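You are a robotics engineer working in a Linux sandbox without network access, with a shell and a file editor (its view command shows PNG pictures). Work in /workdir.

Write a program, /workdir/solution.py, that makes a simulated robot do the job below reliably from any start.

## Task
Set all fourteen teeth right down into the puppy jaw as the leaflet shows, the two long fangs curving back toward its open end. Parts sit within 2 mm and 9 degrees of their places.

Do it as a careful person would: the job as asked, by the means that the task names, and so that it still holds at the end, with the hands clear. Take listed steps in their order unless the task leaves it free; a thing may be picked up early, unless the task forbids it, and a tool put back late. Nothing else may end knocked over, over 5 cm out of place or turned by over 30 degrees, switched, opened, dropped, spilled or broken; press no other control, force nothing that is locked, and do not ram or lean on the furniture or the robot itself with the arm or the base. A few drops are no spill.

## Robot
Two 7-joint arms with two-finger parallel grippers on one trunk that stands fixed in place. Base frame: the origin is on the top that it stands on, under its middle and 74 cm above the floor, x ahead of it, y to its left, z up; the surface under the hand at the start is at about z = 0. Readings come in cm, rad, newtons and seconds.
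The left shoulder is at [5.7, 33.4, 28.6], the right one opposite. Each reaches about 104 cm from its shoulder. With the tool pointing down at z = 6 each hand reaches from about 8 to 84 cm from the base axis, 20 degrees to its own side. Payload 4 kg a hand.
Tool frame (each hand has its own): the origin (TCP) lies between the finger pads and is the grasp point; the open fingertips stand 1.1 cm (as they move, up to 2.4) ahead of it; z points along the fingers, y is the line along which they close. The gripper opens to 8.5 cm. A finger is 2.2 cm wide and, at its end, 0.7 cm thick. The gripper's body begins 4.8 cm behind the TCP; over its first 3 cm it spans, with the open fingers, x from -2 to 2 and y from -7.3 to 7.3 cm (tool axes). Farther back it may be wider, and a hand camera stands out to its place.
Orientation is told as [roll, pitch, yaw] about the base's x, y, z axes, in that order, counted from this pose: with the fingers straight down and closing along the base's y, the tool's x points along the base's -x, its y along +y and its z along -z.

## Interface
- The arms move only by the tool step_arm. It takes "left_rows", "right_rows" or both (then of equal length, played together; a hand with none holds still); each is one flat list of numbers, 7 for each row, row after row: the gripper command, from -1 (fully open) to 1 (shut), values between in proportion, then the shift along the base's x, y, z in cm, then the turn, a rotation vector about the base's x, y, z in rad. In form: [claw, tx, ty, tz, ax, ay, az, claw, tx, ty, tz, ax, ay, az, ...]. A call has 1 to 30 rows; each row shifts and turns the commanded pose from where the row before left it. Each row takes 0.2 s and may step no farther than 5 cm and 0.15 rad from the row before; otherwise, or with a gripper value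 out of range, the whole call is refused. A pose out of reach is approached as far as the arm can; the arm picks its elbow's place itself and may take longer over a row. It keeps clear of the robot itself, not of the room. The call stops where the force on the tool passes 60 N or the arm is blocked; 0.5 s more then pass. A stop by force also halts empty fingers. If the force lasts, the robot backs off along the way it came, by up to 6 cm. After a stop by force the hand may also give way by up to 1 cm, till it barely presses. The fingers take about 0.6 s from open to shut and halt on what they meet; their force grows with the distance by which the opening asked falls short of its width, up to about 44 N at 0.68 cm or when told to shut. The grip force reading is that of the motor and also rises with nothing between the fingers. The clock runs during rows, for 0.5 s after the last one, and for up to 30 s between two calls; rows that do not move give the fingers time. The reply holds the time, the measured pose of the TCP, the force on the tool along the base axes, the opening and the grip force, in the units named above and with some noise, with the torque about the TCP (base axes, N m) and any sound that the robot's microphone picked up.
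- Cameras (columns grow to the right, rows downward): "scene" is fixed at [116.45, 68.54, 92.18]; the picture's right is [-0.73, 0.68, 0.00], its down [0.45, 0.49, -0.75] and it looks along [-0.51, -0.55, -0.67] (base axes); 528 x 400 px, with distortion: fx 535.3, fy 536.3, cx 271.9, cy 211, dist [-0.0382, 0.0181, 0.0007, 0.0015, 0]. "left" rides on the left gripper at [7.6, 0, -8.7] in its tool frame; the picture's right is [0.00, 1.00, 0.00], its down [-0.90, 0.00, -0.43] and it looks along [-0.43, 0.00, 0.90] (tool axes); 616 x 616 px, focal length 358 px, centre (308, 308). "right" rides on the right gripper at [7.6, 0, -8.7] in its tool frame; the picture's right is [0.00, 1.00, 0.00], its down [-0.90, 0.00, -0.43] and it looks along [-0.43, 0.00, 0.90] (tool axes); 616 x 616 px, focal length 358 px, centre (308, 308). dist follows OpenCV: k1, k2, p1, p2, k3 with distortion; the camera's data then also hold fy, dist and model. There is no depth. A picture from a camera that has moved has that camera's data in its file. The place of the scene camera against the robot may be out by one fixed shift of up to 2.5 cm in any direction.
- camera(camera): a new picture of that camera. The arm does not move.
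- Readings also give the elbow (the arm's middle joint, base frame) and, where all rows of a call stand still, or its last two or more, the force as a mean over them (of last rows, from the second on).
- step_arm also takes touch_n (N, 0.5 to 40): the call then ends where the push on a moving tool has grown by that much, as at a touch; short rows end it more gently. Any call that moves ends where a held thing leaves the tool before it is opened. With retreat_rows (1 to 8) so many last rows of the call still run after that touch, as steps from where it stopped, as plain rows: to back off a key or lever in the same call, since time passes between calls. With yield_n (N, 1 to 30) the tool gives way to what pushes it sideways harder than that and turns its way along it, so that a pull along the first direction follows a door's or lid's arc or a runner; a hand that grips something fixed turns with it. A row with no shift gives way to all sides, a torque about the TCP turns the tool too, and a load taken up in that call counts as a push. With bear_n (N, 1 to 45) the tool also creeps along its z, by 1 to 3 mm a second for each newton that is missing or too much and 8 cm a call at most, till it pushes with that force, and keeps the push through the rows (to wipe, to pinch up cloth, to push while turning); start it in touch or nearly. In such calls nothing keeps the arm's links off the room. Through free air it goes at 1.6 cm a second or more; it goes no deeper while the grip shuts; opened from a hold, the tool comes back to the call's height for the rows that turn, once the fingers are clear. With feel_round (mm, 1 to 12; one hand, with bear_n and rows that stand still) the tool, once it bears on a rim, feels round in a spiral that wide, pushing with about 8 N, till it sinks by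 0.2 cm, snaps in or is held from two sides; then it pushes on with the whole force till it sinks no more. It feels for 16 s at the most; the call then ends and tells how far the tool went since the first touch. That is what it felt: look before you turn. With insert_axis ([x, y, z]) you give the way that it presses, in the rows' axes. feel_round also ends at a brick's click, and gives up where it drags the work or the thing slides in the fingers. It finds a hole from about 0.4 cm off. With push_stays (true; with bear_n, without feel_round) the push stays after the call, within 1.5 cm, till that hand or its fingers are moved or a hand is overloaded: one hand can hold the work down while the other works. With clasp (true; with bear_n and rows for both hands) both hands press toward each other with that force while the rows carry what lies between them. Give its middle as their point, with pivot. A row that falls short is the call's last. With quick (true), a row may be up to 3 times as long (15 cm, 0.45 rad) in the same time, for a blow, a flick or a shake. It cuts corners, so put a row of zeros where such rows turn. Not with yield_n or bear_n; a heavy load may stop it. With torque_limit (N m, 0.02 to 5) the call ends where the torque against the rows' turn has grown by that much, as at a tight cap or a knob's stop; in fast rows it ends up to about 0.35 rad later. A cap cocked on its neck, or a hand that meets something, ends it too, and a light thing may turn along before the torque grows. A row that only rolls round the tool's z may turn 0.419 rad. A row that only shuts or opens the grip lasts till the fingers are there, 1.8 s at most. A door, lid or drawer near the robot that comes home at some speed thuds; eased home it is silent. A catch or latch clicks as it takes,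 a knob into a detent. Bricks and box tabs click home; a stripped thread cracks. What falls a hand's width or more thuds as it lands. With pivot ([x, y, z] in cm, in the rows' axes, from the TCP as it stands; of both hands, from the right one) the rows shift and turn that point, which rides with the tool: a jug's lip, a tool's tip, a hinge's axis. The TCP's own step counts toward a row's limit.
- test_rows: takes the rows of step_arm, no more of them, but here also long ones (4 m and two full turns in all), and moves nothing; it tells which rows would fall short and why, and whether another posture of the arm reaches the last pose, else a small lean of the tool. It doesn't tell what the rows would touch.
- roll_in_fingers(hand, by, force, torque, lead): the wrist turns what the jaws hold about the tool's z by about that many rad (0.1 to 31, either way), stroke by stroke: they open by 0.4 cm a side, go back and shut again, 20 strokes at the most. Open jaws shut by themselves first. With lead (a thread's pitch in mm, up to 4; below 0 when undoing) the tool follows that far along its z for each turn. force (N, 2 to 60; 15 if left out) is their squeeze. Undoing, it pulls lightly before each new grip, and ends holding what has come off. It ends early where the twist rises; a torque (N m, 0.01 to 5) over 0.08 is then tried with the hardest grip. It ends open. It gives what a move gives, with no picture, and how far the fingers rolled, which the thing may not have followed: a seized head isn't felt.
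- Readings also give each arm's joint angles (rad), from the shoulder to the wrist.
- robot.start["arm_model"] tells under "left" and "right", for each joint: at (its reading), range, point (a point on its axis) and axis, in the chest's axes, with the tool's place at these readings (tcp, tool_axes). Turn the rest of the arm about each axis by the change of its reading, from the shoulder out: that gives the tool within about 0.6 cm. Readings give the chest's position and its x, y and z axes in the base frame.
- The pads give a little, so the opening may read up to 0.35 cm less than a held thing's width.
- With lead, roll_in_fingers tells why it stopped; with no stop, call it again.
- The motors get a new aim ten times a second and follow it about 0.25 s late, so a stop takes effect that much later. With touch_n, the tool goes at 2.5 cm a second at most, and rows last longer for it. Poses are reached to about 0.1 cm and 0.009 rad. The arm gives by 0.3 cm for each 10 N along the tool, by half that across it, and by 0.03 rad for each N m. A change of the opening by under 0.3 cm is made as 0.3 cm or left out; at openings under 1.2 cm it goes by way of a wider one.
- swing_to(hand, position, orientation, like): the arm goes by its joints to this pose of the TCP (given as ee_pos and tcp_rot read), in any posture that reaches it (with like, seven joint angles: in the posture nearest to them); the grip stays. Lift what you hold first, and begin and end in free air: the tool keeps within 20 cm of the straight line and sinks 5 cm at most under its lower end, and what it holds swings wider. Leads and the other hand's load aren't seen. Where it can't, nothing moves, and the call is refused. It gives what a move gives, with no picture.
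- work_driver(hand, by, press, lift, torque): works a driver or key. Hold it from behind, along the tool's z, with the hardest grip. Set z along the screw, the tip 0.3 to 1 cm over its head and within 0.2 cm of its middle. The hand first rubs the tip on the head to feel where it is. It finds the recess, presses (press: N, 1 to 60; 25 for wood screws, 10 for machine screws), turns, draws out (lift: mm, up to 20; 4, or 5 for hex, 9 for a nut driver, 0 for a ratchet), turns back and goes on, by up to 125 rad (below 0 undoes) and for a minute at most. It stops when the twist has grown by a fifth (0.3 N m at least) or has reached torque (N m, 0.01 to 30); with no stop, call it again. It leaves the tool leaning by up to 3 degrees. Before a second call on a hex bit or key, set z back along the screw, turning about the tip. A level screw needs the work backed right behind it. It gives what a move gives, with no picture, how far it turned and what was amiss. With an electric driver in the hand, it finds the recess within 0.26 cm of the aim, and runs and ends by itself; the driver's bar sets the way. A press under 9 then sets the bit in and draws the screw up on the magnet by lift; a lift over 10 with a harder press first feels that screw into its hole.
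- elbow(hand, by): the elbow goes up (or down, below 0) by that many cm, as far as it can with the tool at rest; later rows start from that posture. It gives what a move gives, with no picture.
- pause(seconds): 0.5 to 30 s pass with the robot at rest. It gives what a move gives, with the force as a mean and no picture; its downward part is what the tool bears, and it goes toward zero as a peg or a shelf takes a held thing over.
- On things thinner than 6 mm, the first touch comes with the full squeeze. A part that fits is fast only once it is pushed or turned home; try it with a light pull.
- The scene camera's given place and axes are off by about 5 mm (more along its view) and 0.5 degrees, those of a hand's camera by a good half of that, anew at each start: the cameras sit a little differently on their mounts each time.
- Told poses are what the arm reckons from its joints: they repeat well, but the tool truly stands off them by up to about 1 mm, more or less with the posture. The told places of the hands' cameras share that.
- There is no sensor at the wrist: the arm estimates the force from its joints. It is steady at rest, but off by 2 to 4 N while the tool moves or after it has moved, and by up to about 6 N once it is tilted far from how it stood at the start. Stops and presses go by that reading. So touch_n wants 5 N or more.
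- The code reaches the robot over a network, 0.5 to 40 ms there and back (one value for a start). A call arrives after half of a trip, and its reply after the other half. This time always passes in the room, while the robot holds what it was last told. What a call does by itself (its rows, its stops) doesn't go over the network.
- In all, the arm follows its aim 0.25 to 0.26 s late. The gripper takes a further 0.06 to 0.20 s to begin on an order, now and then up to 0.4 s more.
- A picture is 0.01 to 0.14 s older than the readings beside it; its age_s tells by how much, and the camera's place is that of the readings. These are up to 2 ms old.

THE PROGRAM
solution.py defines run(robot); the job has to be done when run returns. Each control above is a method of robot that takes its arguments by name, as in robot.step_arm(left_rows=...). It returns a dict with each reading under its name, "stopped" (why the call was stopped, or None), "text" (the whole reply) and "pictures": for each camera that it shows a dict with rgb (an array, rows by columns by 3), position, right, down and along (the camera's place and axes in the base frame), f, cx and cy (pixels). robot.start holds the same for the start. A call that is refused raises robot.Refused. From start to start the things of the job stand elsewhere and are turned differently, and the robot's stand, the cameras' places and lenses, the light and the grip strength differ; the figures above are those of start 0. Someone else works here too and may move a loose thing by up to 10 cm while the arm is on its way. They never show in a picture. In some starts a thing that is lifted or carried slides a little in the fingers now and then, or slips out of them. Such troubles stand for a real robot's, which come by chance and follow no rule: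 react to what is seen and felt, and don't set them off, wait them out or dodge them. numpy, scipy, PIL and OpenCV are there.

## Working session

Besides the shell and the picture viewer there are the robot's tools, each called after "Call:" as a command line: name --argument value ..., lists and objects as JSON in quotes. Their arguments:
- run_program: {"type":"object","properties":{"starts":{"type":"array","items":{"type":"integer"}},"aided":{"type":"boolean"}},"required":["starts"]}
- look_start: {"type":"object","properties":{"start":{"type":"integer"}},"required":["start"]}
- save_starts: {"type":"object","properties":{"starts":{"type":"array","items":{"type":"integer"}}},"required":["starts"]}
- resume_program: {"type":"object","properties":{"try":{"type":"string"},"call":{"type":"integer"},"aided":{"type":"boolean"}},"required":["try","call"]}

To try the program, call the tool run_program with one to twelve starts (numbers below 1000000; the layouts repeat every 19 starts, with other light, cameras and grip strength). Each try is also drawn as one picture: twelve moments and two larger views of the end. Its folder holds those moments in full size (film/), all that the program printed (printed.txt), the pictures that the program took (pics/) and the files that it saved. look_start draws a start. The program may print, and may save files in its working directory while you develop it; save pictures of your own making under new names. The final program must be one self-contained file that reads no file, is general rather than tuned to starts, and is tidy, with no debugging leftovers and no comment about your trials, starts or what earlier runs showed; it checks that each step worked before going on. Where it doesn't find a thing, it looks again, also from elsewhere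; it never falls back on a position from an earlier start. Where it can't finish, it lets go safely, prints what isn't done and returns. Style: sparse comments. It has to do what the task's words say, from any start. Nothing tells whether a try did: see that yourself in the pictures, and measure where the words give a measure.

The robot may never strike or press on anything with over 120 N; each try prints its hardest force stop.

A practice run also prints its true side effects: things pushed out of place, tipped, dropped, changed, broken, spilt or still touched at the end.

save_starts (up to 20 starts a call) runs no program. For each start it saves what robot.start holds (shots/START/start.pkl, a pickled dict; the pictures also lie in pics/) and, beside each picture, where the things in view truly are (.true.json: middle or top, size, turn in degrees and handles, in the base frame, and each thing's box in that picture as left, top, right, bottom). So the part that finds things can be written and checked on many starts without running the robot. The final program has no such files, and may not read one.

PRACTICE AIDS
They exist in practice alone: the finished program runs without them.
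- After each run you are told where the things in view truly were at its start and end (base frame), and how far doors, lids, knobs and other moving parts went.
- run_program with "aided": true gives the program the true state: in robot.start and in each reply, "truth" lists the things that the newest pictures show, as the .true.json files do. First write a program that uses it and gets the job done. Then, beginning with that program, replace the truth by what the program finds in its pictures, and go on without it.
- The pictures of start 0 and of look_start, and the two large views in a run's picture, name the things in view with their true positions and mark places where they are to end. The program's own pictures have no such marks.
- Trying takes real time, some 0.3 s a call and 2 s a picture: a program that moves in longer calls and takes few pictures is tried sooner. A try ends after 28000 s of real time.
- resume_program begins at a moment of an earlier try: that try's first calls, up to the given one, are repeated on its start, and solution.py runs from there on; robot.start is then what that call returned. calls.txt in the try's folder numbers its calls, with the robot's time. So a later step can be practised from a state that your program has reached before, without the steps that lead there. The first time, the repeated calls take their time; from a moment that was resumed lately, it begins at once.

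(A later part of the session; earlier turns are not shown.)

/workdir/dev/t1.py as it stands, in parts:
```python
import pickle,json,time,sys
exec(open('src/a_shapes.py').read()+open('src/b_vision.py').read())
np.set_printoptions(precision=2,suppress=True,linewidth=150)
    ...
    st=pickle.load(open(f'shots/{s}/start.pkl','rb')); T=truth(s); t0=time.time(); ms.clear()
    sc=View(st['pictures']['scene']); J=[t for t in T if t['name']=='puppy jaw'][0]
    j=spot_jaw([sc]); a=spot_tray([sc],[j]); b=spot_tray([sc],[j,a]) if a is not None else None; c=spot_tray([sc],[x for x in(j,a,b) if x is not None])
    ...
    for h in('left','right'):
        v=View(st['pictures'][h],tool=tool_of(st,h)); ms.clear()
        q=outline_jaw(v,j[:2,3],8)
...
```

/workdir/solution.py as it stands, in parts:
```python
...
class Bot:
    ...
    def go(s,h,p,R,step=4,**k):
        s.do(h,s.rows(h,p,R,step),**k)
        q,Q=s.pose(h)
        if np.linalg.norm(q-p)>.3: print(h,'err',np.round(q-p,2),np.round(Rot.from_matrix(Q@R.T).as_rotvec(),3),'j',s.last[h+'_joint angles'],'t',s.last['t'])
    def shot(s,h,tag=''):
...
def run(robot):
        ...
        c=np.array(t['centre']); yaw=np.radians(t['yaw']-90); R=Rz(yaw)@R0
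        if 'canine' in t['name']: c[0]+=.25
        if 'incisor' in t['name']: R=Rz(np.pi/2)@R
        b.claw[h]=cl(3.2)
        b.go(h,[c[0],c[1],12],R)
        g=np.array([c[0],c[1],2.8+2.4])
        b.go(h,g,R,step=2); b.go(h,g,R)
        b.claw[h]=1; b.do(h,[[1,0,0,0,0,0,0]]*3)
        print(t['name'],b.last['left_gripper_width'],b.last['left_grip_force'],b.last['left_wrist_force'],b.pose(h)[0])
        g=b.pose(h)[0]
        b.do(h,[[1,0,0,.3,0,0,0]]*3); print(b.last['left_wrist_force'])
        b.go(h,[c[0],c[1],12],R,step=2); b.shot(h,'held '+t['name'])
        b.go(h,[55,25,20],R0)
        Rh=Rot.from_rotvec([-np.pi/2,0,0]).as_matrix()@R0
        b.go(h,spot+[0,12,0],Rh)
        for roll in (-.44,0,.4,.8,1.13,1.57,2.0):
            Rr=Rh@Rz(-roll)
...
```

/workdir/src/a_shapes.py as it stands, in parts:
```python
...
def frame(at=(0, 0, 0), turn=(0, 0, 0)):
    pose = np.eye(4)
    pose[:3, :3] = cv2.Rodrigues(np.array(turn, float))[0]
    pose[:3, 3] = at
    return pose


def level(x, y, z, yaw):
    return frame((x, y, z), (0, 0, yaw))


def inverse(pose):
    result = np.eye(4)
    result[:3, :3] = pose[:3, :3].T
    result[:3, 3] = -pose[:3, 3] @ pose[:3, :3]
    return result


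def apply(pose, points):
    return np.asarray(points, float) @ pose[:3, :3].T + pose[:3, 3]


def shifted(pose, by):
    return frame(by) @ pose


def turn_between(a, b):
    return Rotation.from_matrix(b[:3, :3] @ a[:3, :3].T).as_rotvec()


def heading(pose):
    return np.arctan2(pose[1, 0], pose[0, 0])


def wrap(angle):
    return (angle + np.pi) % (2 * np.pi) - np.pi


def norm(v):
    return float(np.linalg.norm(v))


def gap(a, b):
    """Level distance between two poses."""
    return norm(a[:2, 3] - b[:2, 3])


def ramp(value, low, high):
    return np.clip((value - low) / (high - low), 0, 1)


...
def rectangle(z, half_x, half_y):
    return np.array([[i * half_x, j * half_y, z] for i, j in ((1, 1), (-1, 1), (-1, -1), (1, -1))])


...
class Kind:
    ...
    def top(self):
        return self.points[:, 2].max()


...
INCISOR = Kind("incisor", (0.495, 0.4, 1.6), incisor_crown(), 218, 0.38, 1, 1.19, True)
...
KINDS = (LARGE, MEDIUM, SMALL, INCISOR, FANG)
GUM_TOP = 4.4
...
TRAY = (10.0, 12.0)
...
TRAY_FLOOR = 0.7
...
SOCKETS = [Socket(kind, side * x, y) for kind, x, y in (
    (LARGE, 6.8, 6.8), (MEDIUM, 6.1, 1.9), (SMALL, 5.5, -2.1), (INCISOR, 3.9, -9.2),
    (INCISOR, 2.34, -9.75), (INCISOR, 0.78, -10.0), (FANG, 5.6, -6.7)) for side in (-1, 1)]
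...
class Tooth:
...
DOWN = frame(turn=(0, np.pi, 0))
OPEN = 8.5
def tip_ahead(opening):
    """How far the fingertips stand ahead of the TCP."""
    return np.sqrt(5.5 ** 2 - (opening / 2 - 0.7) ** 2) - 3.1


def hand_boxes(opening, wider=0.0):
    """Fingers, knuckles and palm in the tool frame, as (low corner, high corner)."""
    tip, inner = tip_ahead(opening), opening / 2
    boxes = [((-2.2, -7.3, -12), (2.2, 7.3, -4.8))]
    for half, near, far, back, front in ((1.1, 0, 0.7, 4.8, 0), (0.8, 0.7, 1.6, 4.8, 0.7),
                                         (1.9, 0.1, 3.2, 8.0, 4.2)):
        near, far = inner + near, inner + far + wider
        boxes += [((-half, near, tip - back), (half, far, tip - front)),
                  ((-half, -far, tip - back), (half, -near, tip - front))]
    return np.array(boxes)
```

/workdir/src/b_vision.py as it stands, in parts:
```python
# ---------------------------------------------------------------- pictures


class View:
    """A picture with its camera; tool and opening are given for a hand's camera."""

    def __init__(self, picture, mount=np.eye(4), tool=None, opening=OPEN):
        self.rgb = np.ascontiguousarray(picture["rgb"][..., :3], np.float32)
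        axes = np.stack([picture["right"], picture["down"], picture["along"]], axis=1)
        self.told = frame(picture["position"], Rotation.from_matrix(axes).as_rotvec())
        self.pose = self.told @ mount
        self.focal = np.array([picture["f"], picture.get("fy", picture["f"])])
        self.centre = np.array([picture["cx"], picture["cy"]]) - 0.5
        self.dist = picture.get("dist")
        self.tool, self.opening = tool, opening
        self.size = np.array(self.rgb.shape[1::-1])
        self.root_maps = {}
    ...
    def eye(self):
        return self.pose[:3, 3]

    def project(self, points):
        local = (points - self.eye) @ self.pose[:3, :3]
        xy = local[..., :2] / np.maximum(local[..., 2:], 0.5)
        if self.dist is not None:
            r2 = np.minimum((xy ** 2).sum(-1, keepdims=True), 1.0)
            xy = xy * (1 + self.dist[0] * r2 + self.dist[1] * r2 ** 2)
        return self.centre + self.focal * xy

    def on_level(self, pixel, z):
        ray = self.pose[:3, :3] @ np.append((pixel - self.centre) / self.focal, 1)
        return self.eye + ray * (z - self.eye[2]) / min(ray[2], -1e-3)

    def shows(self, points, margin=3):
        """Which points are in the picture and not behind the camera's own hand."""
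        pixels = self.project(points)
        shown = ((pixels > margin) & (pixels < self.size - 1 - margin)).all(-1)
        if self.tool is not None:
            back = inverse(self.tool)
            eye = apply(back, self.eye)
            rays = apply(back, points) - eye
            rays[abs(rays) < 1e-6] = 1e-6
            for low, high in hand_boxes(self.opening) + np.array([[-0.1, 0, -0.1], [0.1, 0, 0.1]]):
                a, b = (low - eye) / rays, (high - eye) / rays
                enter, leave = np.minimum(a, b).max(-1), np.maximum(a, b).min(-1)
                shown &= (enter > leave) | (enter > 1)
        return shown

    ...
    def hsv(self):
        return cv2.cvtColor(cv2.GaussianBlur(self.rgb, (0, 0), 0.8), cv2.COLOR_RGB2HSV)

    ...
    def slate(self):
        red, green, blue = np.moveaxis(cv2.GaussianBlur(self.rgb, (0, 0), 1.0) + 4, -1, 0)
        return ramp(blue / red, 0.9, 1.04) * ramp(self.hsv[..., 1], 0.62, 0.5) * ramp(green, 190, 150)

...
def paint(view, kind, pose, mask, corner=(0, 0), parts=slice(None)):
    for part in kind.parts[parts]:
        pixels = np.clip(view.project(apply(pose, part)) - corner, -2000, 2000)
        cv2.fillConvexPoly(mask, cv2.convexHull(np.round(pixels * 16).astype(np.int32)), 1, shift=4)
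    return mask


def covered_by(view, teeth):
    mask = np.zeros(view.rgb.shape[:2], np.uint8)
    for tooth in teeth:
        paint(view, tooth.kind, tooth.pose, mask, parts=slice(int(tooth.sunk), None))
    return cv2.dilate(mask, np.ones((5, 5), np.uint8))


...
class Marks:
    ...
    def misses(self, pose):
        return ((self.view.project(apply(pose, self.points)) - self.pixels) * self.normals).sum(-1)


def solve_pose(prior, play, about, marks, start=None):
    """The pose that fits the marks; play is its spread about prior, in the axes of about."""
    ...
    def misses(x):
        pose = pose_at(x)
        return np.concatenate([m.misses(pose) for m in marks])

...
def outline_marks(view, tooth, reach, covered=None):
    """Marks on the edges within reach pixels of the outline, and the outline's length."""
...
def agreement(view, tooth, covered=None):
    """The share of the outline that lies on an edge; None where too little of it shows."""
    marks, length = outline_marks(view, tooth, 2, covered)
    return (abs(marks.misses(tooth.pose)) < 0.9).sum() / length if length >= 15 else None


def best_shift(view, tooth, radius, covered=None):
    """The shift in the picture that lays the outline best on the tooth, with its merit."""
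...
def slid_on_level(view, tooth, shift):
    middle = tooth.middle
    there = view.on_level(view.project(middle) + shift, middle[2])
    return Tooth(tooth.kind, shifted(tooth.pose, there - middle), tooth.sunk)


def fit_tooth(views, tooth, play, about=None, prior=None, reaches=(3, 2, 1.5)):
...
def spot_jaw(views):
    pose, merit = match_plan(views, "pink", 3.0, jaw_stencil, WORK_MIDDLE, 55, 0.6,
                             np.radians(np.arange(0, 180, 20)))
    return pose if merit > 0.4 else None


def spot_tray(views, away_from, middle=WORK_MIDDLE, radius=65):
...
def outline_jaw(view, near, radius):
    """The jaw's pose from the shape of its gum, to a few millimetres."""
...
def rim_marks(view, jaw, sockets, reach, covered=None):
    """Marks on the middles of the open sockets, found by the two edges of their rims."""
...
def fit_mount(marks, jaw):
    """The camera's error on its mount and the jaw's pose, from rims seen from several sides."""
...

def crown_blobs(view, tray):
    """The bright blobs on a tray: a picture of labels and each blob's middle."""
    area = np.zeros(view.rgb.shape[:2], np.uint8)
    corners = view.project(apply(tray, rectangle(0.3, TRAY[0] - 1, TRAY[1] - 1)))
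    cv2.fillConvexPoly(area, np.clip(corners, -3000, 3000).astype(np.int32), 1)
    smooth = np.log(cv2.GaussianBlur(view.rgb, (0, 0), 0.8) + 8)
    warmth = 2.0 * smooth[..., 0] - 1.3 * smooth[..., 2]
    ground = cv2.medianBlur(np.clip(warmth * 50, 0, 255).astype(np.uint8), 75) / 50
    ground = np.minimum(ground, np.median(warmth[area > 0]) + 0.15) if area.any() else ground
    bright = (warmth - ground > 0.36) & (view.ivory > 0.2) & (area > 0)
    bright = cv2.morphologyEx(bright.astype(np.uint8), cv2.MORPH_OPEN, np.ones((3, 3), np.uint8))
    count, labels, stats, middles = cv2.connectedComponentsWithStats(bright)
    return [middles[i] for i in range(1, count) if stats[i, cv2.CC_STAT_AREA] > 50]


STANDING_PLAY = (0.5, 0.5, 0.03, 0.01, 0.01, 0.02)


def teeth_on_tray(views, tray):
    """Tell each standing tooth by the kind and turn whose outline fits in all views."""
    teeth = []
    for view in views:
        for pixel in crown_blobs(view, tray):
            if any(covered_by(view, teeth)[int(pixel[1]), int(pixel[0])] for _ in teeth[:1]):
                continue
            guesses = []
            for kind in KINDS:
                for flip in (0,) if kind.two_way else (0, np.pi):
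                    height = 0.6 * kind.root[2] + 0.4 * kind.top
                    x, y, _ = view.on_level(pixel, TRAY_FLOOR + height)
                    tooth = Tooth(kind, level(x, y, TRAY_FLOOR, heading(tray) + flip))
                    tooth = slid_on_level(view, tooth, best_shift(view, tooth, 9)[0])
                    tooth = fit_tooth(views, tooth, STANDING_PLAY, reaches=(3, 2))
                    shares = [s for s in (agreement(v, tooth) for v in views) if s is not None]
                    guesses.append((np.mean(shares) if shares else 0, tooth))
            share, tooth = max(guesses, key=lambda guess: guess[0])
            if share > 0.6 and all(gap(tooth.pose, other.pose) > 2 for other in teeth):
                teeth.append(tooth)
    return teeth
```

```bash
cd /workdir; python3 - <<'EOF'
s=open('src/b_vision.py').read()
s=s.replace('''class View:
    """A picture with its camera; tool and opening are given for a hand's camera."""

    def __init__(self, picture, mount=np.eye(4), tool=None, opening=OPEN):
        self.rgb = np.ascontiguousarray(picture["rgb"][..., :3], np.float32)
''','''class Camera:
    """Keeps a camera's error on its mount, and evens out its colour cast by the table top."""

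    TABLE = np.array([1.09, 1.0, 0.84])

    def __init__(self):
        self.mount = np.eye(4)
        self.tints = []

    def view(self, picture, tool=None, opening=OPEN):
        pixels = picture["rgb"][::4, ::4, :3].reshape(-1, 3) + 1.0
        plain = pixels[pixels[:, 0] < 1.35 * pixels[:, 1]]
        bright = np.median(plain[plain[:, 1] >= np.percentile(plain[:, 1], 80)], axis=0)
        self.tints.append(bright / bright[1])
        gains = self.TABLE / np.median(self.tints[:9], axis=0)
        return View(picture, gains, self.mount, tool, opening)


class View:
    """A picture with its camera; tool and opening are given for a hand's camera."""

    def __init__(self, picture, gains, mount, tool, opening):
        self.rgb = np.ascontiguousarray(picture["rgb"][..., :3] * gains, np.float32)
''')
s=s.replace("return ramp(blue / red, 0.9, 1.04) * ramp(self.hsv[..., 1], 0.62, 0.5) * ramp(green, 190, 150)",
"return (ramp(blue / red, 0.86, 0.98) * ramp(blue / red, 1.9, 1.6) * ramp(green / red, 1.55, 1.35)\n                * ramp(green, 200, 165))")
s=s.replace("hand_boxes(self.opening) +","hand_boxes(self.opening)[2:] +")
a=s.index('def crown_blobs'); 
s=s[:a]+'''def crown_blobs(view, tray):
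    """The bright blobs on a tray: a picture of their labels, and their middles."""
    area = np.zeros(view.rgb.shape[:2], np.uint8)
    corners = view.project(apply(tray, rectangle(0.3, TRAY[0] - 1.2, TRAY[1] - 1.2)))
    cv2.fillConvexPoly(area, np.clip(corners, -3000, 3000).astype(np.int32), 1)
    smooth = np.log(cv2.GaussianBlur(view.rgb, (0, 0), 0.8) + 8)
    warmth = 2.0 * smooth[..., 0] - 1.3 * smooth[..., 2]
    ground = cv2.medianBlur(np.clip(warmth * 50, 0, 255).astype(np.uint8), 75) / 50
    ground = np.minimum(ground, np.median(warmth[area > 0]) + 0.15) if area.any() else ground
    bright = (warmth - ground > 0.34) & (view.ivory > 0.2) & (area > 0)
    bright = cv2.morphologyEx(bright.astype(np.uint8), cv2.MORPH_OPEN, np.ones((3, 3), np.uint8))
    count, labels, stats, middles = cv2.connectedComponentsWithStats(bright)
    return np.where(area > 0, labels, -1), [m for m, s in zip(middles[1:], stats[1:]) if s[4] > 50]


def overlap(view, labels, tooth):
    """How well the crown's shape covers the blob under it."""
    mask = paint(view, tooth.kind, tooth.pose, np.zeros(labels.shape, np.uint8), parts=slice(1, None))
    mask = (mask > 0) & (labels >= 0)
    under = labels[mask]
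    if not under.any():
        return 0.0
    blob = labels == np.bincount(under[under > 0]).argmax()
    return (blob & mask).sum() / (blob | mask).sum()


STANDING_PLAY = (0.5, 0.5, 0.03, 0.01, 0.01, 0.02)


def teeth_on_tray(views, tray):
    """Tell each standing tooth by the kind and turn whose outline fits best in all views."""
    blobs = [crown_blobs(view, tray) for view in views]
    teeth = []
    for view, (_, middles) in zip(views, blobs):
        for pixel in middles:
            if covered_by(view, teeth)[int(pixel[1]), int(pixel[0])]:
                continue
            guesses = []
            for kind, flip in product(KINDS, (0, np.pi)):
                if flip and kind.two_way:
                    continue
                x, y, _ = view.on_level(pixel, TRAY_FLOOR + 0.6 * kind.root[2] + 0.4 * kind.top)
                tooth = Tooth(kind, level(x, y, TRAY_FLOOR, heading(tray) + flip))
                tooth = slid_on_level(view, tooth, best_shift(view, tooth, 9)[0])
                tooth = fit_tooth(views, tooth, STANDING_PLAY, reaches=(4, 2))
                shares = [(share + overlap(v, labels, tooth)) / 2 for v, (labels, _) in zip(views, blobs)
                          if (share := agreement(v, tooth)) is not None]
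                guesses.append((np.mean(shares) if shares else 0, tooth))
            share, tooth = max(guesses, key=lambda guess: guess[0])
            DBG("tray", tooth.kind.name, tooth.pose[:2, 3], sorted([round(g[0], 2) for g in guesses])[::-1][:3])
            if share > 0.65 and all(gap(tooth.pose, other.pose) > 2 for other in teeth):
                teeth.append(tooth)
    return teeth


'''
open('src/b_vision.py','w').write(s)
s=open('src/a_shapes.py').read()
s=s.replace('''    """Fingers, knuckles and palm in the tool frame, as (low corner, high corner)."""''','''    """Camera, wrist, palm, fingers and knuckles in the tool frame, as (low corner, high corner)."""''')
s=s.replace("boxes = [((-2.2, -7.3, -12), (2.2, 7.3, -4.8))]","boxes = [((2, -2.6, -14), (10.3, 2.6, -7.0)), ((-4.5, -5, -35), (4.5, 5, -9)),\n             ((-2.2, -7.3, -12), (2.2, 7.3, -4.8))]")
s+='''def clearance(tool, boxes, points):
    """The least distance from the hand to the points."""
    if not len(points):
        return np.inf
    local = apply(inverse(tool), points)[:, None]
    outside = np.maximum(boxes[:, 0] - local, local - boxes[:, 1])
    return float((np.linalg.norm(np.maximum(outside, 0), axis=-1) + np.minimum(outside.max(-1), 0)).min())


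'''
open('src/a_shapes.py','w').write(s)
EOF
cat > src/c_arm.py <<'EOF'
# ---------------------------------------------------------------- the arms


class Trouble(Exception):
    """A step did not work."""


def split(pose):
    """A tool pose as x, y, z, its lean about x and y, and its yaw."""
    axis = np.cross(-Z, pose[:3, 2])
    lean = axis * np.arctan2(norm(axis), -pose[2, 2]) / max(norm(axis), 1e-9)
    return np.r_[pose[:3, 3], lean[:2], heading(frame(turn=-lean) @ pose @ DOWN)]


def join(state):
    return frame(state[:3], (state[3], state[4], 0)) @ frame(turn=(0, 0, state[5])) @ DOWN


def at_height(pose, z):
    return shifted(pose, Z * (z - pose[2, 3]))


class Arm:
    HIGH = 35.0   # above the leaflet

    def __init__(self, robot, readings, name):
        self.robot, self.readings, self.name = robot, readings, name
        self.camera = Camera()
        self.camera.view(robot.start["pictures"][name])
        self.calibrated = False
        self.parked = False
        self.asked = OPEN
        model = robot.start["arm_model"][name]
        points = np.array(model["point"]) + robot.start["chest position"]
        self.shoulder = np.r_[points[0, :2], points[1, 2]]
        self.hand_length = norm(np.subtract(model["tcp"], model["point"][5]))
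        self.length = norm(points[3] - points[1]) + norm(points[5] - points[3])
        self.roll_sign = np.sign(model["axis"][6][2])
        self.free_yaw = split(self.pose)[5] - self.roll - self.bearing(self.pose)

    def reading(self, what):
        return np.array(self.readings[f"{self.name}_{what}"], float)

    @property
    def pose(self):
        turn = Rotation.from_euler("xyz", self.reading("tcp_rot")).as_rotvec()
        return frame(self.reading("ee_pos"), turn) @ DOWN

    @property
    def opening(self):
        return float(self.reading("gripper_width"))

    @property
    def roll(self):
        return self.roll_sign * self.reading("joint angles")[6]

    def wrist(self, pose):
        return apply(pose, (0, 0, -self.hand_length)) - self.shoulder

    def bearing(self, pose):
        wrist = self.wrist(pose)
        return np.arctan2(wrist[1], wrist[0])

    def wind(self, pose):
        """About how far the last joint stands from its middle at this pose."""
        return wrap(split(pose)[5] - self.free_yaw - self.bearing(pose))

    def reaches(self, pose):
        wrist = self.wrist(pose)
        return norm(wrist) < self.length - 1.2 and norm(wrist[:2]) > 26 and abs(self.wind(pose)) < 2.75

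    def state(self, pose, roll=0.0):
        state = split(pose)
        middle = self.free_yaw + self.bearing(pose) + roll
        state[5] = middle + wrap(state[5] - middle)
        return state

    def rows(self, goals, pace=4.5, rows_a_leg=None):
        claw = 1 - 2 * self.asked / OPEN
        rows, state = [], self.state(self.pose, self.roll)
        for goal in goals:
            change = self.state(goal) - state
            count = max(norm(change[:3]) / pace, (norm(change[3:5]) + abs(change[5])) / 0.14, 0.01)
            count = rows_a_leg or int(np.ceil(count))
            shares = np.ones(count) if rows_a_leg or pace < 1 else np.r_[0.4, np.ones(count), 0.3]
            for share in shares / shares.sum():
                before, state = state, state + change * share
                rows.append([claw, *(state - before)[:3], *turn_between(join(before), join(state))])
        return rows

    def play(self, rows, **options):
        for first in range(0, len(rows), 30):
            flat = [float(value) for row in rows[first:first + 30] for value in row]
            self.readings.update(self.robot.step_arm(**{f"{self.name}_rows": flat}, **options))
            if self.readings["stopped"]:
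                return self.readings["stopped"]
        return None

    def can_follow(self, goals):
        rows = self.rows(goals, rows_a_leg=min(3, 30 // len(goals)))
        try:
            reply = self.robot.test_rows(**{f"{self.name}_rows": [float(v) for row in rows for v in row]})
        except self.robot.Refused as e:
            DBG("test refused", e)
            return False
        DBG(None if "short" not in reply["text"] else reply["text"])
        return "short" not in reply["text"]

    def move(self, *goals, pace=4.5):
        stopped = self.play(self.rows(goals, pace))
        if stopped or norm(self.pose[:3, 3] - goals[-1][:3, 3]) > 0.8:
            raise Trouble(f"the {self.name} arm did not get there: {stopped or 'out of reach'}")

    def settle(self, goal):
        """Take out the last tenths of a millimetre."""
        for _ in range(3):
            DBG("   settle", goal[:3, 3] - self.pose[:3, 3], turn_between(self.pose, goal) * 100)
            if gap(self.pose, goal) < 0.035 and norm(turn_between(self.pose, goal)) < 0.006:
                break
            self.move(goal, pace=0.9)

    def feel(self, goal, force, pace=0.3):
        """Move until the push has grown by force; tells whether it did."""
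        return bool(self.play(self.rows([goal], pace), touch_n=force))

    def grip(self, opening):
        self.asked = opening
        self.play([[1 - 2 * opening / OPEN, 0, 0, 0, 0, 0, 0]] * 2)

    def gate(self, pose):
        """A pose above the leaflet's height, as nearly over this one as the arm gets."""
        state = split(pose)
        state[2:5] = self.HIGH, 0, 0
        out = state[:2] - self.shoulder[:2]
        state[:2] = self.shoulder[:2] + out * np.clip(norm(out), 26, 56) / norm(out)
        return join(state)

    def route(self, goal, over):
        """Up, across at the height over, and down; from the parking place by way of the gate."""
        here = self.pose
        if self.parked:
            return [self.gate(goal), at_height(goal, max(over, goal[2, 3])), goal]
        return [at_height(here, max(over, here[2, 3])), at_height(goal, max(over, goal[2, 3])), goal]

    def travel(self, goal, over):
        legs, last = [], self.pose
        for pose in self.route(goal, over):
            if norm(pose - last) > 0.05:
                legs.append(pose)
                last = pose
        self.parked = False
        self.move(*legs or [goal])

    def park(self):
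        if self.parked:
            return
        here = self.pose
        state = self.state(here, self.roll)
        state[:5] = *(self.shoulder[:2] + (30, 19 * np.sign(self.shoulder[1]))), self.HIGH, 0, 0
        state[5] -= self.wind(join(state)) - np.clip(self.roll, -1.8, 1.8)
        self.move(at_height(here, max(here[2, 3], 13)), self.gate(here), join(state))
        self.parked = True

    def look(self):
        picture = self.robot.camera(camera=self.name)["pictures"][self.name]
        return self.camera.view(picture, self.pose, self.opening)

    def viewpoints(self, target, distance, yaw):
        """Poses whose camera looks at the target, upright first and then leaning ever farther out."""
        out = np.append(target[:2] - self.shoulder[:2], 0)
        for lean in np.radians((0, 10, -10, 20, 30)):
            pose = frame(turn=np.cross(out, Z) / norm(out) * lean) @ level(0, 0, 0, yaw) @ DOWN
            pose[:3, 3] = target - apply(pose, CAMERA_AT + distance * CAMERA_ALONG)
            if self.reaches(pose) and pose[2, 3] > 12:
                yield pose


CAMERA_AT = np.array([7.6, 0, -8.7])
CAMERA_ALONG = np.array([-0.432, 0, 0.902])

EOF
cat > src/d_job.py <<'EOF'
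# ---------------------------------------------------------------- the job

SPARE = 1.6      # opening beyond a tooth's width when the fingers go round it
LET_GO = 0.7     # and when they let go of it
CARRY = 8.8      # height of a carried root's tip


@dataclass(eq=False)
class Plan:
    arm: Arm
    tooth: Tooth
    grasp: np.ndarray   # the tool in the tooth's frame
    socket: Socket
    flip: np.ndarray


def grasps(kind):
    """Ways to hold a standing tooth by its crown, each with a cost."""
    offsets = (0, 0.45, -0.45) if kind is INCISOR else (0,)
    for side, degrees, offset in product((0, np.pi), (0, 7, 14, 20, 26, 32, 38), offsets):
        for lean in {np.radians(degrees), -np.radians(degrees)}:
            tool = level(0, 0, 0, side + kind.close_along * np.pi / 2) @ DOWN @ frame(turn=Y * lean)
            corners = apply(tool, [(offset - 0.95, 0, 0), (offset + 0.95, 0, 0)])
            lift = kind.root[2] + 0.28 - corners[:, 2].min()
            yield (shifted(tool, Z * lift) @ frame((offset, 0, -tip_ahead(kind.width))),
                   degrees / 3 + abs(offset))


class Job:
    def __init__(self, robot):
        self.robot = robot
        readings = dict(robot.start)
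        self.arms = [Arm(robot, readings, name) for name in ("left", "right")]
        self.scene = Camera()
        self.jaw = None
        self.trays = []
        self.loose = []
        self.filled = {}

    # ---- looking

    def use(self, arm):
        for other in self.arms:
            if other is not arm:
                other.park()

    def nearest_first(self, point):
        return sorted(self.arms, key=lambda arm: abs(norm(point[:2] - arm.shoulder[:2]) - 45))

    def look_at(self, arm, target, distance, yaws):
        self.use(arm)
        for yaw in yaws:
            for pose in arm.viewpoints(target, distance, yaw):
                if arm.can_follow(arm.route(pose, 15)):
                    arm.travel(pose, 15)
                    return arm.look()
        return None

    def scene_view(self):
        return self.scene.view(self.robot.camera(camera="scene")["pictures"]["scene"])

    @property
    def seated(self):
        return [Tooth(socket.kind, self.jaw @ socket.seat @ flip) for socket, flip in self.filled.items()]

    @property
    def empty(self):
        return [socket for socket in SOCKETS if socket not in self.filled]

    def calibrate(self, arm):
        """Fit the hand camera's mount to the rims, seen from four sides."""
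        arm.asked = OPEN if arm.asked > 0 else 0
        marks, jaw = [], None
        for wind, distance in ((-1.9, 28), (-0.65, 22), (0.65, 27), (1.9, 22)):
            target = np.append(self.jaw[:2, 3], GUM_TOP)
            out = target - arm.shoulder
            yaw = arm.free_yaw + np.arctan2(out[1], out[0]) + wind * (1 if arm.name == "left" else -1)
            view = self.look_at(arm, target, distance, (yaw, yaw - 0.3 * wind))
            jaw = view and outline_jaw(view, target, 12)
            if jaw is not None:
                self.jaw = jaw
                marks.append(rim_marks(view, jaw, self.empty, 0.4, covered_by(view, self.seated)))
        marks = [m for m in marks if len(m.points) >= 8]
        fit = fit_mount(marks, self.jaw) if len(marks) >= 3 else None
        DBG("calibrate", arm.name, [len(m.points) // 2 for m in marks], fit and (fit[0][:3, 3], turn_between(np.eye(4), fit[0]) * 100, fit[1][:3, 3], np.degrees(heading(fit[1]))))
        if fit is None:
            raise Trouble("the jaw's rims could not be measured")
        arm.camera.mount, self.jaw = fit
        arm.calibrated = True

    def survey(self, tray):
        for arm in self.nearest_first(tray[:3, 3]):
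            if not arm.calibrated:
                continue
            views = []
            for turn in (np.pi / 4, 3 * np.pi / 4):
                yaws = sorted(heading(tray) + turn + np.array([0, np.pi]),
                              key=lambda yaw: abs(arm.wind(level(*tray[:3, 3], yaw) @ DOWN)))
                view = self.look_at(arm, tray[:3, 3], 29, yaws)
                views += [view] if view else []
            if views:
                tray = spot_tray(views, [self.jaw], tray[:2, 3], 12)
                self.trays.append(tray)
                self.loose += teeth_on_tray(views, tray)
                return

    def measure_jaw(self, view, held=None):
        covered = covered_by(view, self.seated + ([held] if held else []))
        rims = rim_marks(view, self.jaw, self.empty, 0.3, covered)
        marks = [rims]
        for socket, tooth in zip(self.filled, self.seated):
            others = [t for t in self.seated if gap(t.pose, tooth.pose) > 0.1] + ([held] if held else [])
            edge = outline_marks(view, tooth, 3, covered_by(view, others))[0]
            edge.points, edge.spread = apply(inverse(self.jaw) @ tooth.pose, edge.points), 2.0
            marks.append(edge)
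        about = frame(apply(self.jaw, np.vstack([m.points for m in marks] + [np.zeros(3)]).mean(0)))
        jaw = solve_pose(level(*self.jaw[:2, 3], GUM_TOP, heading(self.jaw)),
                         (0.3, 0.3, 0.05, 0.001, 0.001, 0.01), about, marks)
        DBG("  jaw", len(rims.points) // 2, jaw[:3, 3], np.degrees(heading(jaw)), abs(rims.misses(jaw)).max(initial=0))
        self.jaw = jaw

    # ---- planning

    def hover(self, plan, grasp):
        """Over the socket, drawn back so that the camera sees past the root."""
        tool = self.jaw @ plan.socket.seat @ plan.flip @ grasp
        back = tool[:3, 0] * (-1.2, -1.2, 0)
        return shifted(tool, back + Z * (CARRY - GUM_TOP + plan.socket.kind.root[2]))

    def is_clear(self, tool, opening, wider, teeth, least):
        points = np.vstack([t.points for t in teeth if gap(t.pose, tool) < 22] + [np.zeros((0, 3))])
        boxes = hand_boxes(opening, wider)
        return all(clearance(shifted(tool, Z * up), boxes, points) > least for up in (0, 0.8, 2))

    def open_sockets(self, kind):
        """Incisors go in side by side, so that each has a free side for the fingers."""
        sockets = [socket for socket in self.empty if socket.kind is kind]
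        done = [socket for socket in self.filled if socket.kind is kind]
        if kind is INCISOR and done:
            return [s for s in sockets if any(abs(s.x - d.x) < 2 for d in done)]
        return sockets

    def choose(self, kind):
        options = []
        flips = [level(0, 0, 0, yaw) for yaw in ((0, np.pi) if kind.two_way else (0,))]
        for arm, tooth, (grasp, cost) in product(self.arms, self.loose, list(grasps(kind))):
            take = tooth.pose @ grasp
            if tooth.kind is not kind or not arm.calibrated:
                continue
            if not (arm.reaches(take) and arm.reaches(shifted(take, Z * (CARRY - TRAY_FLOOR)))):
                continue
            for socket, flip in product(self.open_sockets(kind), flips):
                plan = Plan(arm, tooth, grasp, socket, flip)
                put = self.hover(plan, grasp)
                if arm.reaches(put):
                    winds = arm.wind(take), arm.wind(put)
                    stretch = max(norm(arm.wrist(take)), norm(arm.wrist(put)))
                    options.append((cost + gap(take, put) / 20 + 0.7 * abs(winds[0] - winds[1]) + arm.parked
                                    + 0.3 * (winds[0] ** 2 + winds[1] ** 2) + max(stretch - 62, 0) / 5, plan))
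        tried = 0
        for _, plan in sorted(options, key=lambda option: option[0]):
            take = plan.tooth.pose @ plan.grasp
            put = self.jaw @ plan.socket.seat @ plan.flip @ plan.grasp
            others = [tooth for tooth in self.loose if tooth is not plan.tooth]
            if not (self.is_clear(take, kind.width, SPARE / 2, others, 0.3)
                    and self.is_clear(put, kind.width, LET_GO / 2, self.seated, 0.12)):
                continue
            self.use(plan.arm)
            above = shifted(take, Z * (CARRY - TRAY_FLOOR))
            if plan.arm.can_follow(plan.arm.route(above, 13) + [take, above, self.hover(plan, plan.grasp), put]):
                return plan
            tried += 1
            if tried > 25:
                break
        return None

    # ---- one tooth

    def pick(self, plan):
        """Take the tooth; gives its pose in the tool's frame."""
        arm, kind = plan.arm, plan.tooth.kind
        arm.asked = kind.width + SPARE
        take = plan.tooth.pose @ plan.grasp
        arm.travel(shifted(take, Z * (CARRY - TRAY_FLOOR)), 13)
        view = arm.look()
        tooth = slid_on_level(view, plan.tooth, best_shift(view, plan.tooth, 8)[0])
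        tooth = fit_tooth([view], tooth, STANDING_PLAY)
        share = agreement(view, tooth)
        DBG("  tooth", tooth.pose[:3, 3], tooth.pose[:3, 3] - plan.tooth.pose[:3, 3], np.degrees(heading(tooth.pose)), share)
        if (share or 0) < 0.6:
            raise Trouble(f"the {kind.name} is not where it was")
        pose = level(*tooth.pose[:3, 3], heading(tooth.pose))
        take = pose @ plan.grasp
        arm.move(shifted(take, Z * (kind.top - kind.root[2] + 0.3)))
        if arm.feel(take, 8, pace=0.5):
            raise Trouble("the fingers met something")
        arm.settle(take)
        held = inverse(arm.pose) @ pose
        arm.grip(0)
        DBG("  grip", arm.opening, arm.reading("wrist_force"))
        if abs(arm.opening - kind.width) > 0.2:
            raise Trouble(f"the {kind.name} is not in the fingers")
        self.loose.remove(plan.tooth)
        arm.move(shifted(arm.pose, Z * 1.8), pace=0.9)
        return held

    def measure_held(self, view, kind, held):
        tool = view.tool
        about = tool @ frame((0, 0, 2.0))
        tooth = Tooth(kind, tool @ held, sunk=False)
        shift, merit = best_shift(view, tooth, 5)
        start = slid_on_level(view, tooth, shift)
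        fit = fit_tooth([view], start, (0.15, 0.1, 0.04, 0.04, 0.02, 0.02), about, tooth.pose)
        free = fit_tooth([view], fit, (0.5, 0.1, 0.5, 0.04, 0.2, 0.02), about, tooth.pose)
        for f in (fit, free):
            DBG("  held", (inverse(tool) @ f.pose)[:3, 3], (inverse(tool) @ f.pose - held)[:3, 3], turn_between(held, inverse(tool) @ f.pose) * 57.3, agreement(view, f), shift, merit)
        return fit

    def insert(self, plan, held):
        arm, kind = plan.arm, plan.socket.kind
        hover = self.hover(plan, plan.grasp)
        arm.travel(hover, hover[2, 3])
        DBG("  carried", arm.opening)
        view = arm.look()
        tooth = self.measure_held(view, kind, held)
        self.measure_jaw(view, tooth)
        held = inverse(view.tool) @ tooth.pose
        put = self.jaw @ plan.socket.seat @ plan.flip @ inverse(held)
        mouth = shifted(put, Z * (kind.root[2] + 0.3))
        arm.move(at_height(put, hover[2, 3] - 1), mouth)
        arm.settle(mouth)
        touched = arm.feel(shifted(put, -0.4 * Z), 7)
        DBG("  in", touched, arm.pose[:3, 3] - put[:3, 3], arm.reading("wrist_force"), arm.opening)
        short = arm.pose[2, 3] - put[2, 3]
        if short > 0.15:
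            touched = arm.feel(shifted(put, -0.8 * Z), 15)
            DBG("  in2", touched, arm.pose[:3, 3] - put[:3, 3], arm.reading("wrist_force"), arm.opening)
        arm.grip(kind.width + LET_GO)
        arm.move(at_height(arm.pose, hover[2, 3]), pace=2.5)
        view = arm.look()
        self.measure_jaw(view)
        seat = Tooth(kind, self.jaw @ plan.socket.seat @ plan.flip)
        fit = fit_tooth([view], seat, (0.02, 0.02, 0.5, 0.01, 0.01, 0.01))
        DBG("  seated", fit.pose[:3, 3] - seat.pose[:3, 3], agreement(view, fit, covered_by(view, self.seated)))
        self.filled[plan.socket] = plan.flip

    def work(self):
        for arm in self.arms:
            arm.park()
        scene = self.scene_view()
        self.jaw = spot_jaw([scene])
        first = spot_tray([scene], [self.jaw])
        trays = [first, spot_tray([scene], [self.jaw, first])]
        for arm in self.arms:
            if norm(self.jaw[:2, 3] - arm.shoulder[:2]) < 68:
                self.calibrate(arm)
        for tray in trays:
            self.survey(tray)
        for kind in KINDS:
            while self.open_sockets(kind):
                plan = self.choose(kind)
                if plan is None:
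                    raise Trouble(f"no {kind.name} in reach")
                DBG(kind.name, plan.arm.name, plan.socket.x, split(plan.tooth.pose @ plan.grasp), plan.arm.readings["t"])
                self.insert(plan, self.pick(plan))


def run(robot):
    job = Job(robot)
    try:
        job.work()
    except Trouble as trouble:
        print(trouble)
    for arm in job.arms:
        arm.park()
EOF
cat > src/z_debug.py <<'EOF'


np.set_printoptions(precision=2, suppress=True, linewidth=200, legacy="1.25")
LOG = []
def DBG(*a):
    if a[0] is not None:
        LOG.append(" ".join(f"{x:.2f}" if isinstance(x, (float, np.floating)) else str(x) for x in a))
_run = run
def run(robot):
    import pickle, traceback
    views = []
    cv = Camera.view
    def view(self, picture, tool=None, opening=OPEN):
        v = cv(self, picture, tool, opening)
        views.append(dict(picture=picture, gains=self.TABLE / np.median(self.tints[:9], axis=0), mount=self.mount, tool=tool, opening=opening))
        LOG.append(f"[view {len(views) - 1}]")
        return v
    Camera.view = view
    try:
        _run(robot)
    except Exception:
        LOG.append(traceback.format_exc()); print(traceback.format_exc()[-600:])
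    finally:
        Camera.view = cv
        open("log.txt", "w").write("\n".join(LOG).replace("]\n  ", "]  ") + "\n")
        pickle.dump(views, open("views.pkl", "wb"))
EOF
cat > mk.sh <<'EOF'
#!/bin/bash
cd /workdir; cat src/[a-y]_*.py src/z_debug.py > solution.py; python3 -c "import solution"
EOF
chmod +x mk.sh; ./mk.sh
sed -i "s/^exec(open('src.*/sys.path.insert(0,'\/workdir'); exec(open('\/workdir\/solution.py').read())/; s/sc=View(st\['pictures'\]\['scene'\])/sc=Camera().view(st['pictures']['scene'])/; s/v=View(st\['pictures'\]\[h\],tool=tool_of(st,h))/v=Camera().view(st['pictures'][h],tool_of(st,h))/" dev/t1.py
python3 dev/t1.py $(seq 0 58) > dev/t1.out; grep -c . dev/t1.out; grep -E "True|NOTRAY|LOST|T[0-6]/|/[89] " dev/t1.out | cut -c1-170
```

```text
59
0 jaw [ 1.8 -0.9] third False [0.72, 0.87, 0.89, 0.83, 0.85, 0.21]  6.5/2 1.9/1 | 0.69 0.3/0 r8 T6/7 | 0.72 0.5/1 r11 T7/7 1.4s
2 jaw [ 0.2 -1.5] third False [0.73, 0.79, 0.81, 0.78, 0.79, 0.31]  7.0/0 1.7/3 | 0.77 0.1/0 r14 T7/7 | 0.76 0.5/1 r14 T6/7 1.5s
3 jaw [ 0.3 -1.5] third False [0.65, 0.85, 0.85, 0.84, 0.86, 0.15]  0.4/0 6.3/-1 | 0.74 0.0/-0 r11 T7/7 | 0.53 0.1/1 r11 T5/7 1.4s
8 jaw [ 0.8 -0.9] third False [0.7, 0.86, 0.86, 0.86, 0.87, 0.15]  0.8/0 7.2/1 | 0.47 0.3/-0 r10 T7/7 | 0.85 0.4/1 r14 T6/7 1.4s
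10 jaw [-0.4  0.9] third False [0.66, 0.87, 0.87, 0.84, 0.88, 0.16]  5.9/0 1.3/0 | 0.62 0.2/0 r10 T6/7 | 0.78 0.3/0 r11 T7/7 1.4s
12 jaw [1.2 0.2] third False [0.75, 0.9, 0.89, 0.86, 0.87, 0.24]  0.4/-1 5.9/-1 | 0.62 0.2/-1 r11 T7/7 | 0.58 0.5/1 r12 T6/7 1.4s
16 jaw [1.  1.3] third False [0.7, 0.87, 0.88, 0.83, 0.83, 0.15]  0.3/-1 5.5/1 | 0.75 0.1/-1 r14 T7/7 | 0.65 0.1/0 r12 T6/7 1.5s
17 jaw [-0.1 -1.5] third False [0.72, 0.9, 0.9, 0.83, 0.84, 0.17]  1.1/0 7.2/0 | 0.69 0.8/-0 r14 T7/7 | 0.42 0.6/2 r10 T6/7 1.4s
21 jaw [0.8 0.9] third False [0.75, 0.66, 0.67, 0.63, 0.64, 0.15]  1.3/1 5.7/1 | 0.63 0.2/-1 r13 T7/7 | 0.77 0.5/1 r14 T6/7 1.4s
25 jaw [-0.8  1.2] third False [0.61, 0.85, 0.88, 0.84, 0.87, 0.24]  0.5/0 5.5/0 | 0.37 0.6/1 r4 | 0.73 0.1/1 r12 T6/7 1.0s
35 jaw [-1.4 -1.1] third False [0.67, 0.88, 0.9, 0.84, 0.84, 0.15]  2.8/-1 8.4/1 | 0.76 1.0/-1 r14 T5/7 | 0.87 0.4/0 r14 T7/7 1.4s
36 jaw [-0.1 -0.9] third False [0.72, 0.82, 0.84, 0.77, 0.77, 0.18]  6.6/-1 0.3/0 | 0.7 0.2/-1 r14 T7/7 | 0.56 0.5/1 r11 T6/6 1.5s
39 jaw [ 2.7 -1.2] third False [0.71, 0.87, 0.89, 0.84, 0.86, 0.15]  6.7/0 2.3/1 | 0.68 0.5/-0 r8 T7/7 | 0.48 0.4/-0 r8 T6/7 1.3s
41 jaw [1.5 0.9] third False [0.72, 0.79, 0.8, 0.78, 0.78, 0.15]  2.2/0 4.4/-1 | 0.79 0.3/-0 r9 T7/7 | 0.65 0.2/1 r13 T6/6 1.4s
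46 jaw [-1.   0.3] third False [0.71, 0.88, 0.9, 0.85, 0.87, 0.15]  2.0/0 6.2/0 | 0.68 0.6/-0 r13 T6/7 | 0.8 0.4/1 r14 T6/6 1.4s
```

Call:
run_program --starts '[0]'

```text
start 0: the program ran to its end; ended at 85 s after 48 calls; force stops 0; side effects: none; picture: runs/007_start0/film.png
truly, at the start (base frame, cm): puppy jaw middle [48.8, 6.3, 2.2], turned 85.0 degrees; incisor tooth middle [46.1, -24.8, 2.6], turned 92.0 degrees; incisor tooth middle [38.1, -13.1, 2.6], turned 92.0 degrees; incisor tooth middle [53.3, -18.5, 2.6], turned 92.0 degrees; canine tooth middle [38.2, -19.1, 4.1], turned 92.0 degrees; small cheek tooth middle [53.6, -24.5, 2.6], turned 92.0 degrees; medium cheek tooth middle [45.6, -12.8, 2.8], turned 92.0 degrees; large cheek tooth middle [45.8, -18.8, 2.9], turned 92.0 degrees; incisor tooth middle [56.7, 25.3, 2.6], turned 93.0 degrees; incisor tooth middle [48.8, 30.8, 2.6], turned 93.0 degrees; incisor tooth middle [41.0, 36.4, 2.6], turned 93.0 degrees; canine tooth middle [55.8, 37.3, 4.1], turned 93.0 degrees; small cheek tooth middle [41.7, 24.4, 2.6], turned 93.0 degrees; medium cheek tooth middle [56.3, 31.3, 2.8], turned 93.0 degrees; large cheek tooth middle [48.4, 36.8, 2.9], turned 93.0 degrees; puppy jaw parts tray middle [45.8, -18.8, 0.8], turned 92.0 degrees
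truly, at the end (base frame, cm): puppy jaw middle [48.8, 6.3, 2.2], turned 85.0 degrees; incisor tooth middle [46.1, -24.8, 2.6], turned 92.0 degrees; incisor tooth middle [38.1, -13.1, 2.6], turned 92.0 degrees; incisor tooth middle [53.3, -18.5, 2.6], turned 92.0 degrees; canine tooth middle [38.2, -19.1, 4.1], turned 92.0 degrees; small cheek tooth middle [53.6, -24.5, 2.6], turned 92.0 degrees; medium cheek tooth middle [45.6, -12.8, 2.8], turned 92.0 degrees; large cheek tooth middle [45.9, -18.8, 2.9], turned 92.0 degrees; incisor tooth middle [56.7, 25.3, 2.6], turned 93.0 degrees; incisor tooth middle [48.8, 30.8, 2.6], turned 93.0 degrees; incisor tooth middle [41.0, 36.4, 2.6], turned 93.0 degrees; canine tooth middle [55.8, 37.3, 4.1], turned 93.0 degrees; small cheek tooth middle [41.7, 24.4, 2.6], turned 93.0 degrees; medium cheek tooth middle [56.3, 31.3, 2.8], turned 93.0 degrees; large cheek tooth middle [48.4, 36.8, 2.9], turned 93.0 degrees; teal t-shirt middle [46.6, -54.6, 4.6], its own corners (two of the hem, then the upper outer ends) [[50.9, -44.8, 0.2], [49.0, -48.0, 0.1], [42.6, -45.0, 3.0], [44.1, -45.0, 0.4]], the middle of its top edge [44.5, -60.5, 7.9], 13% lying open
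the fingers met something
```

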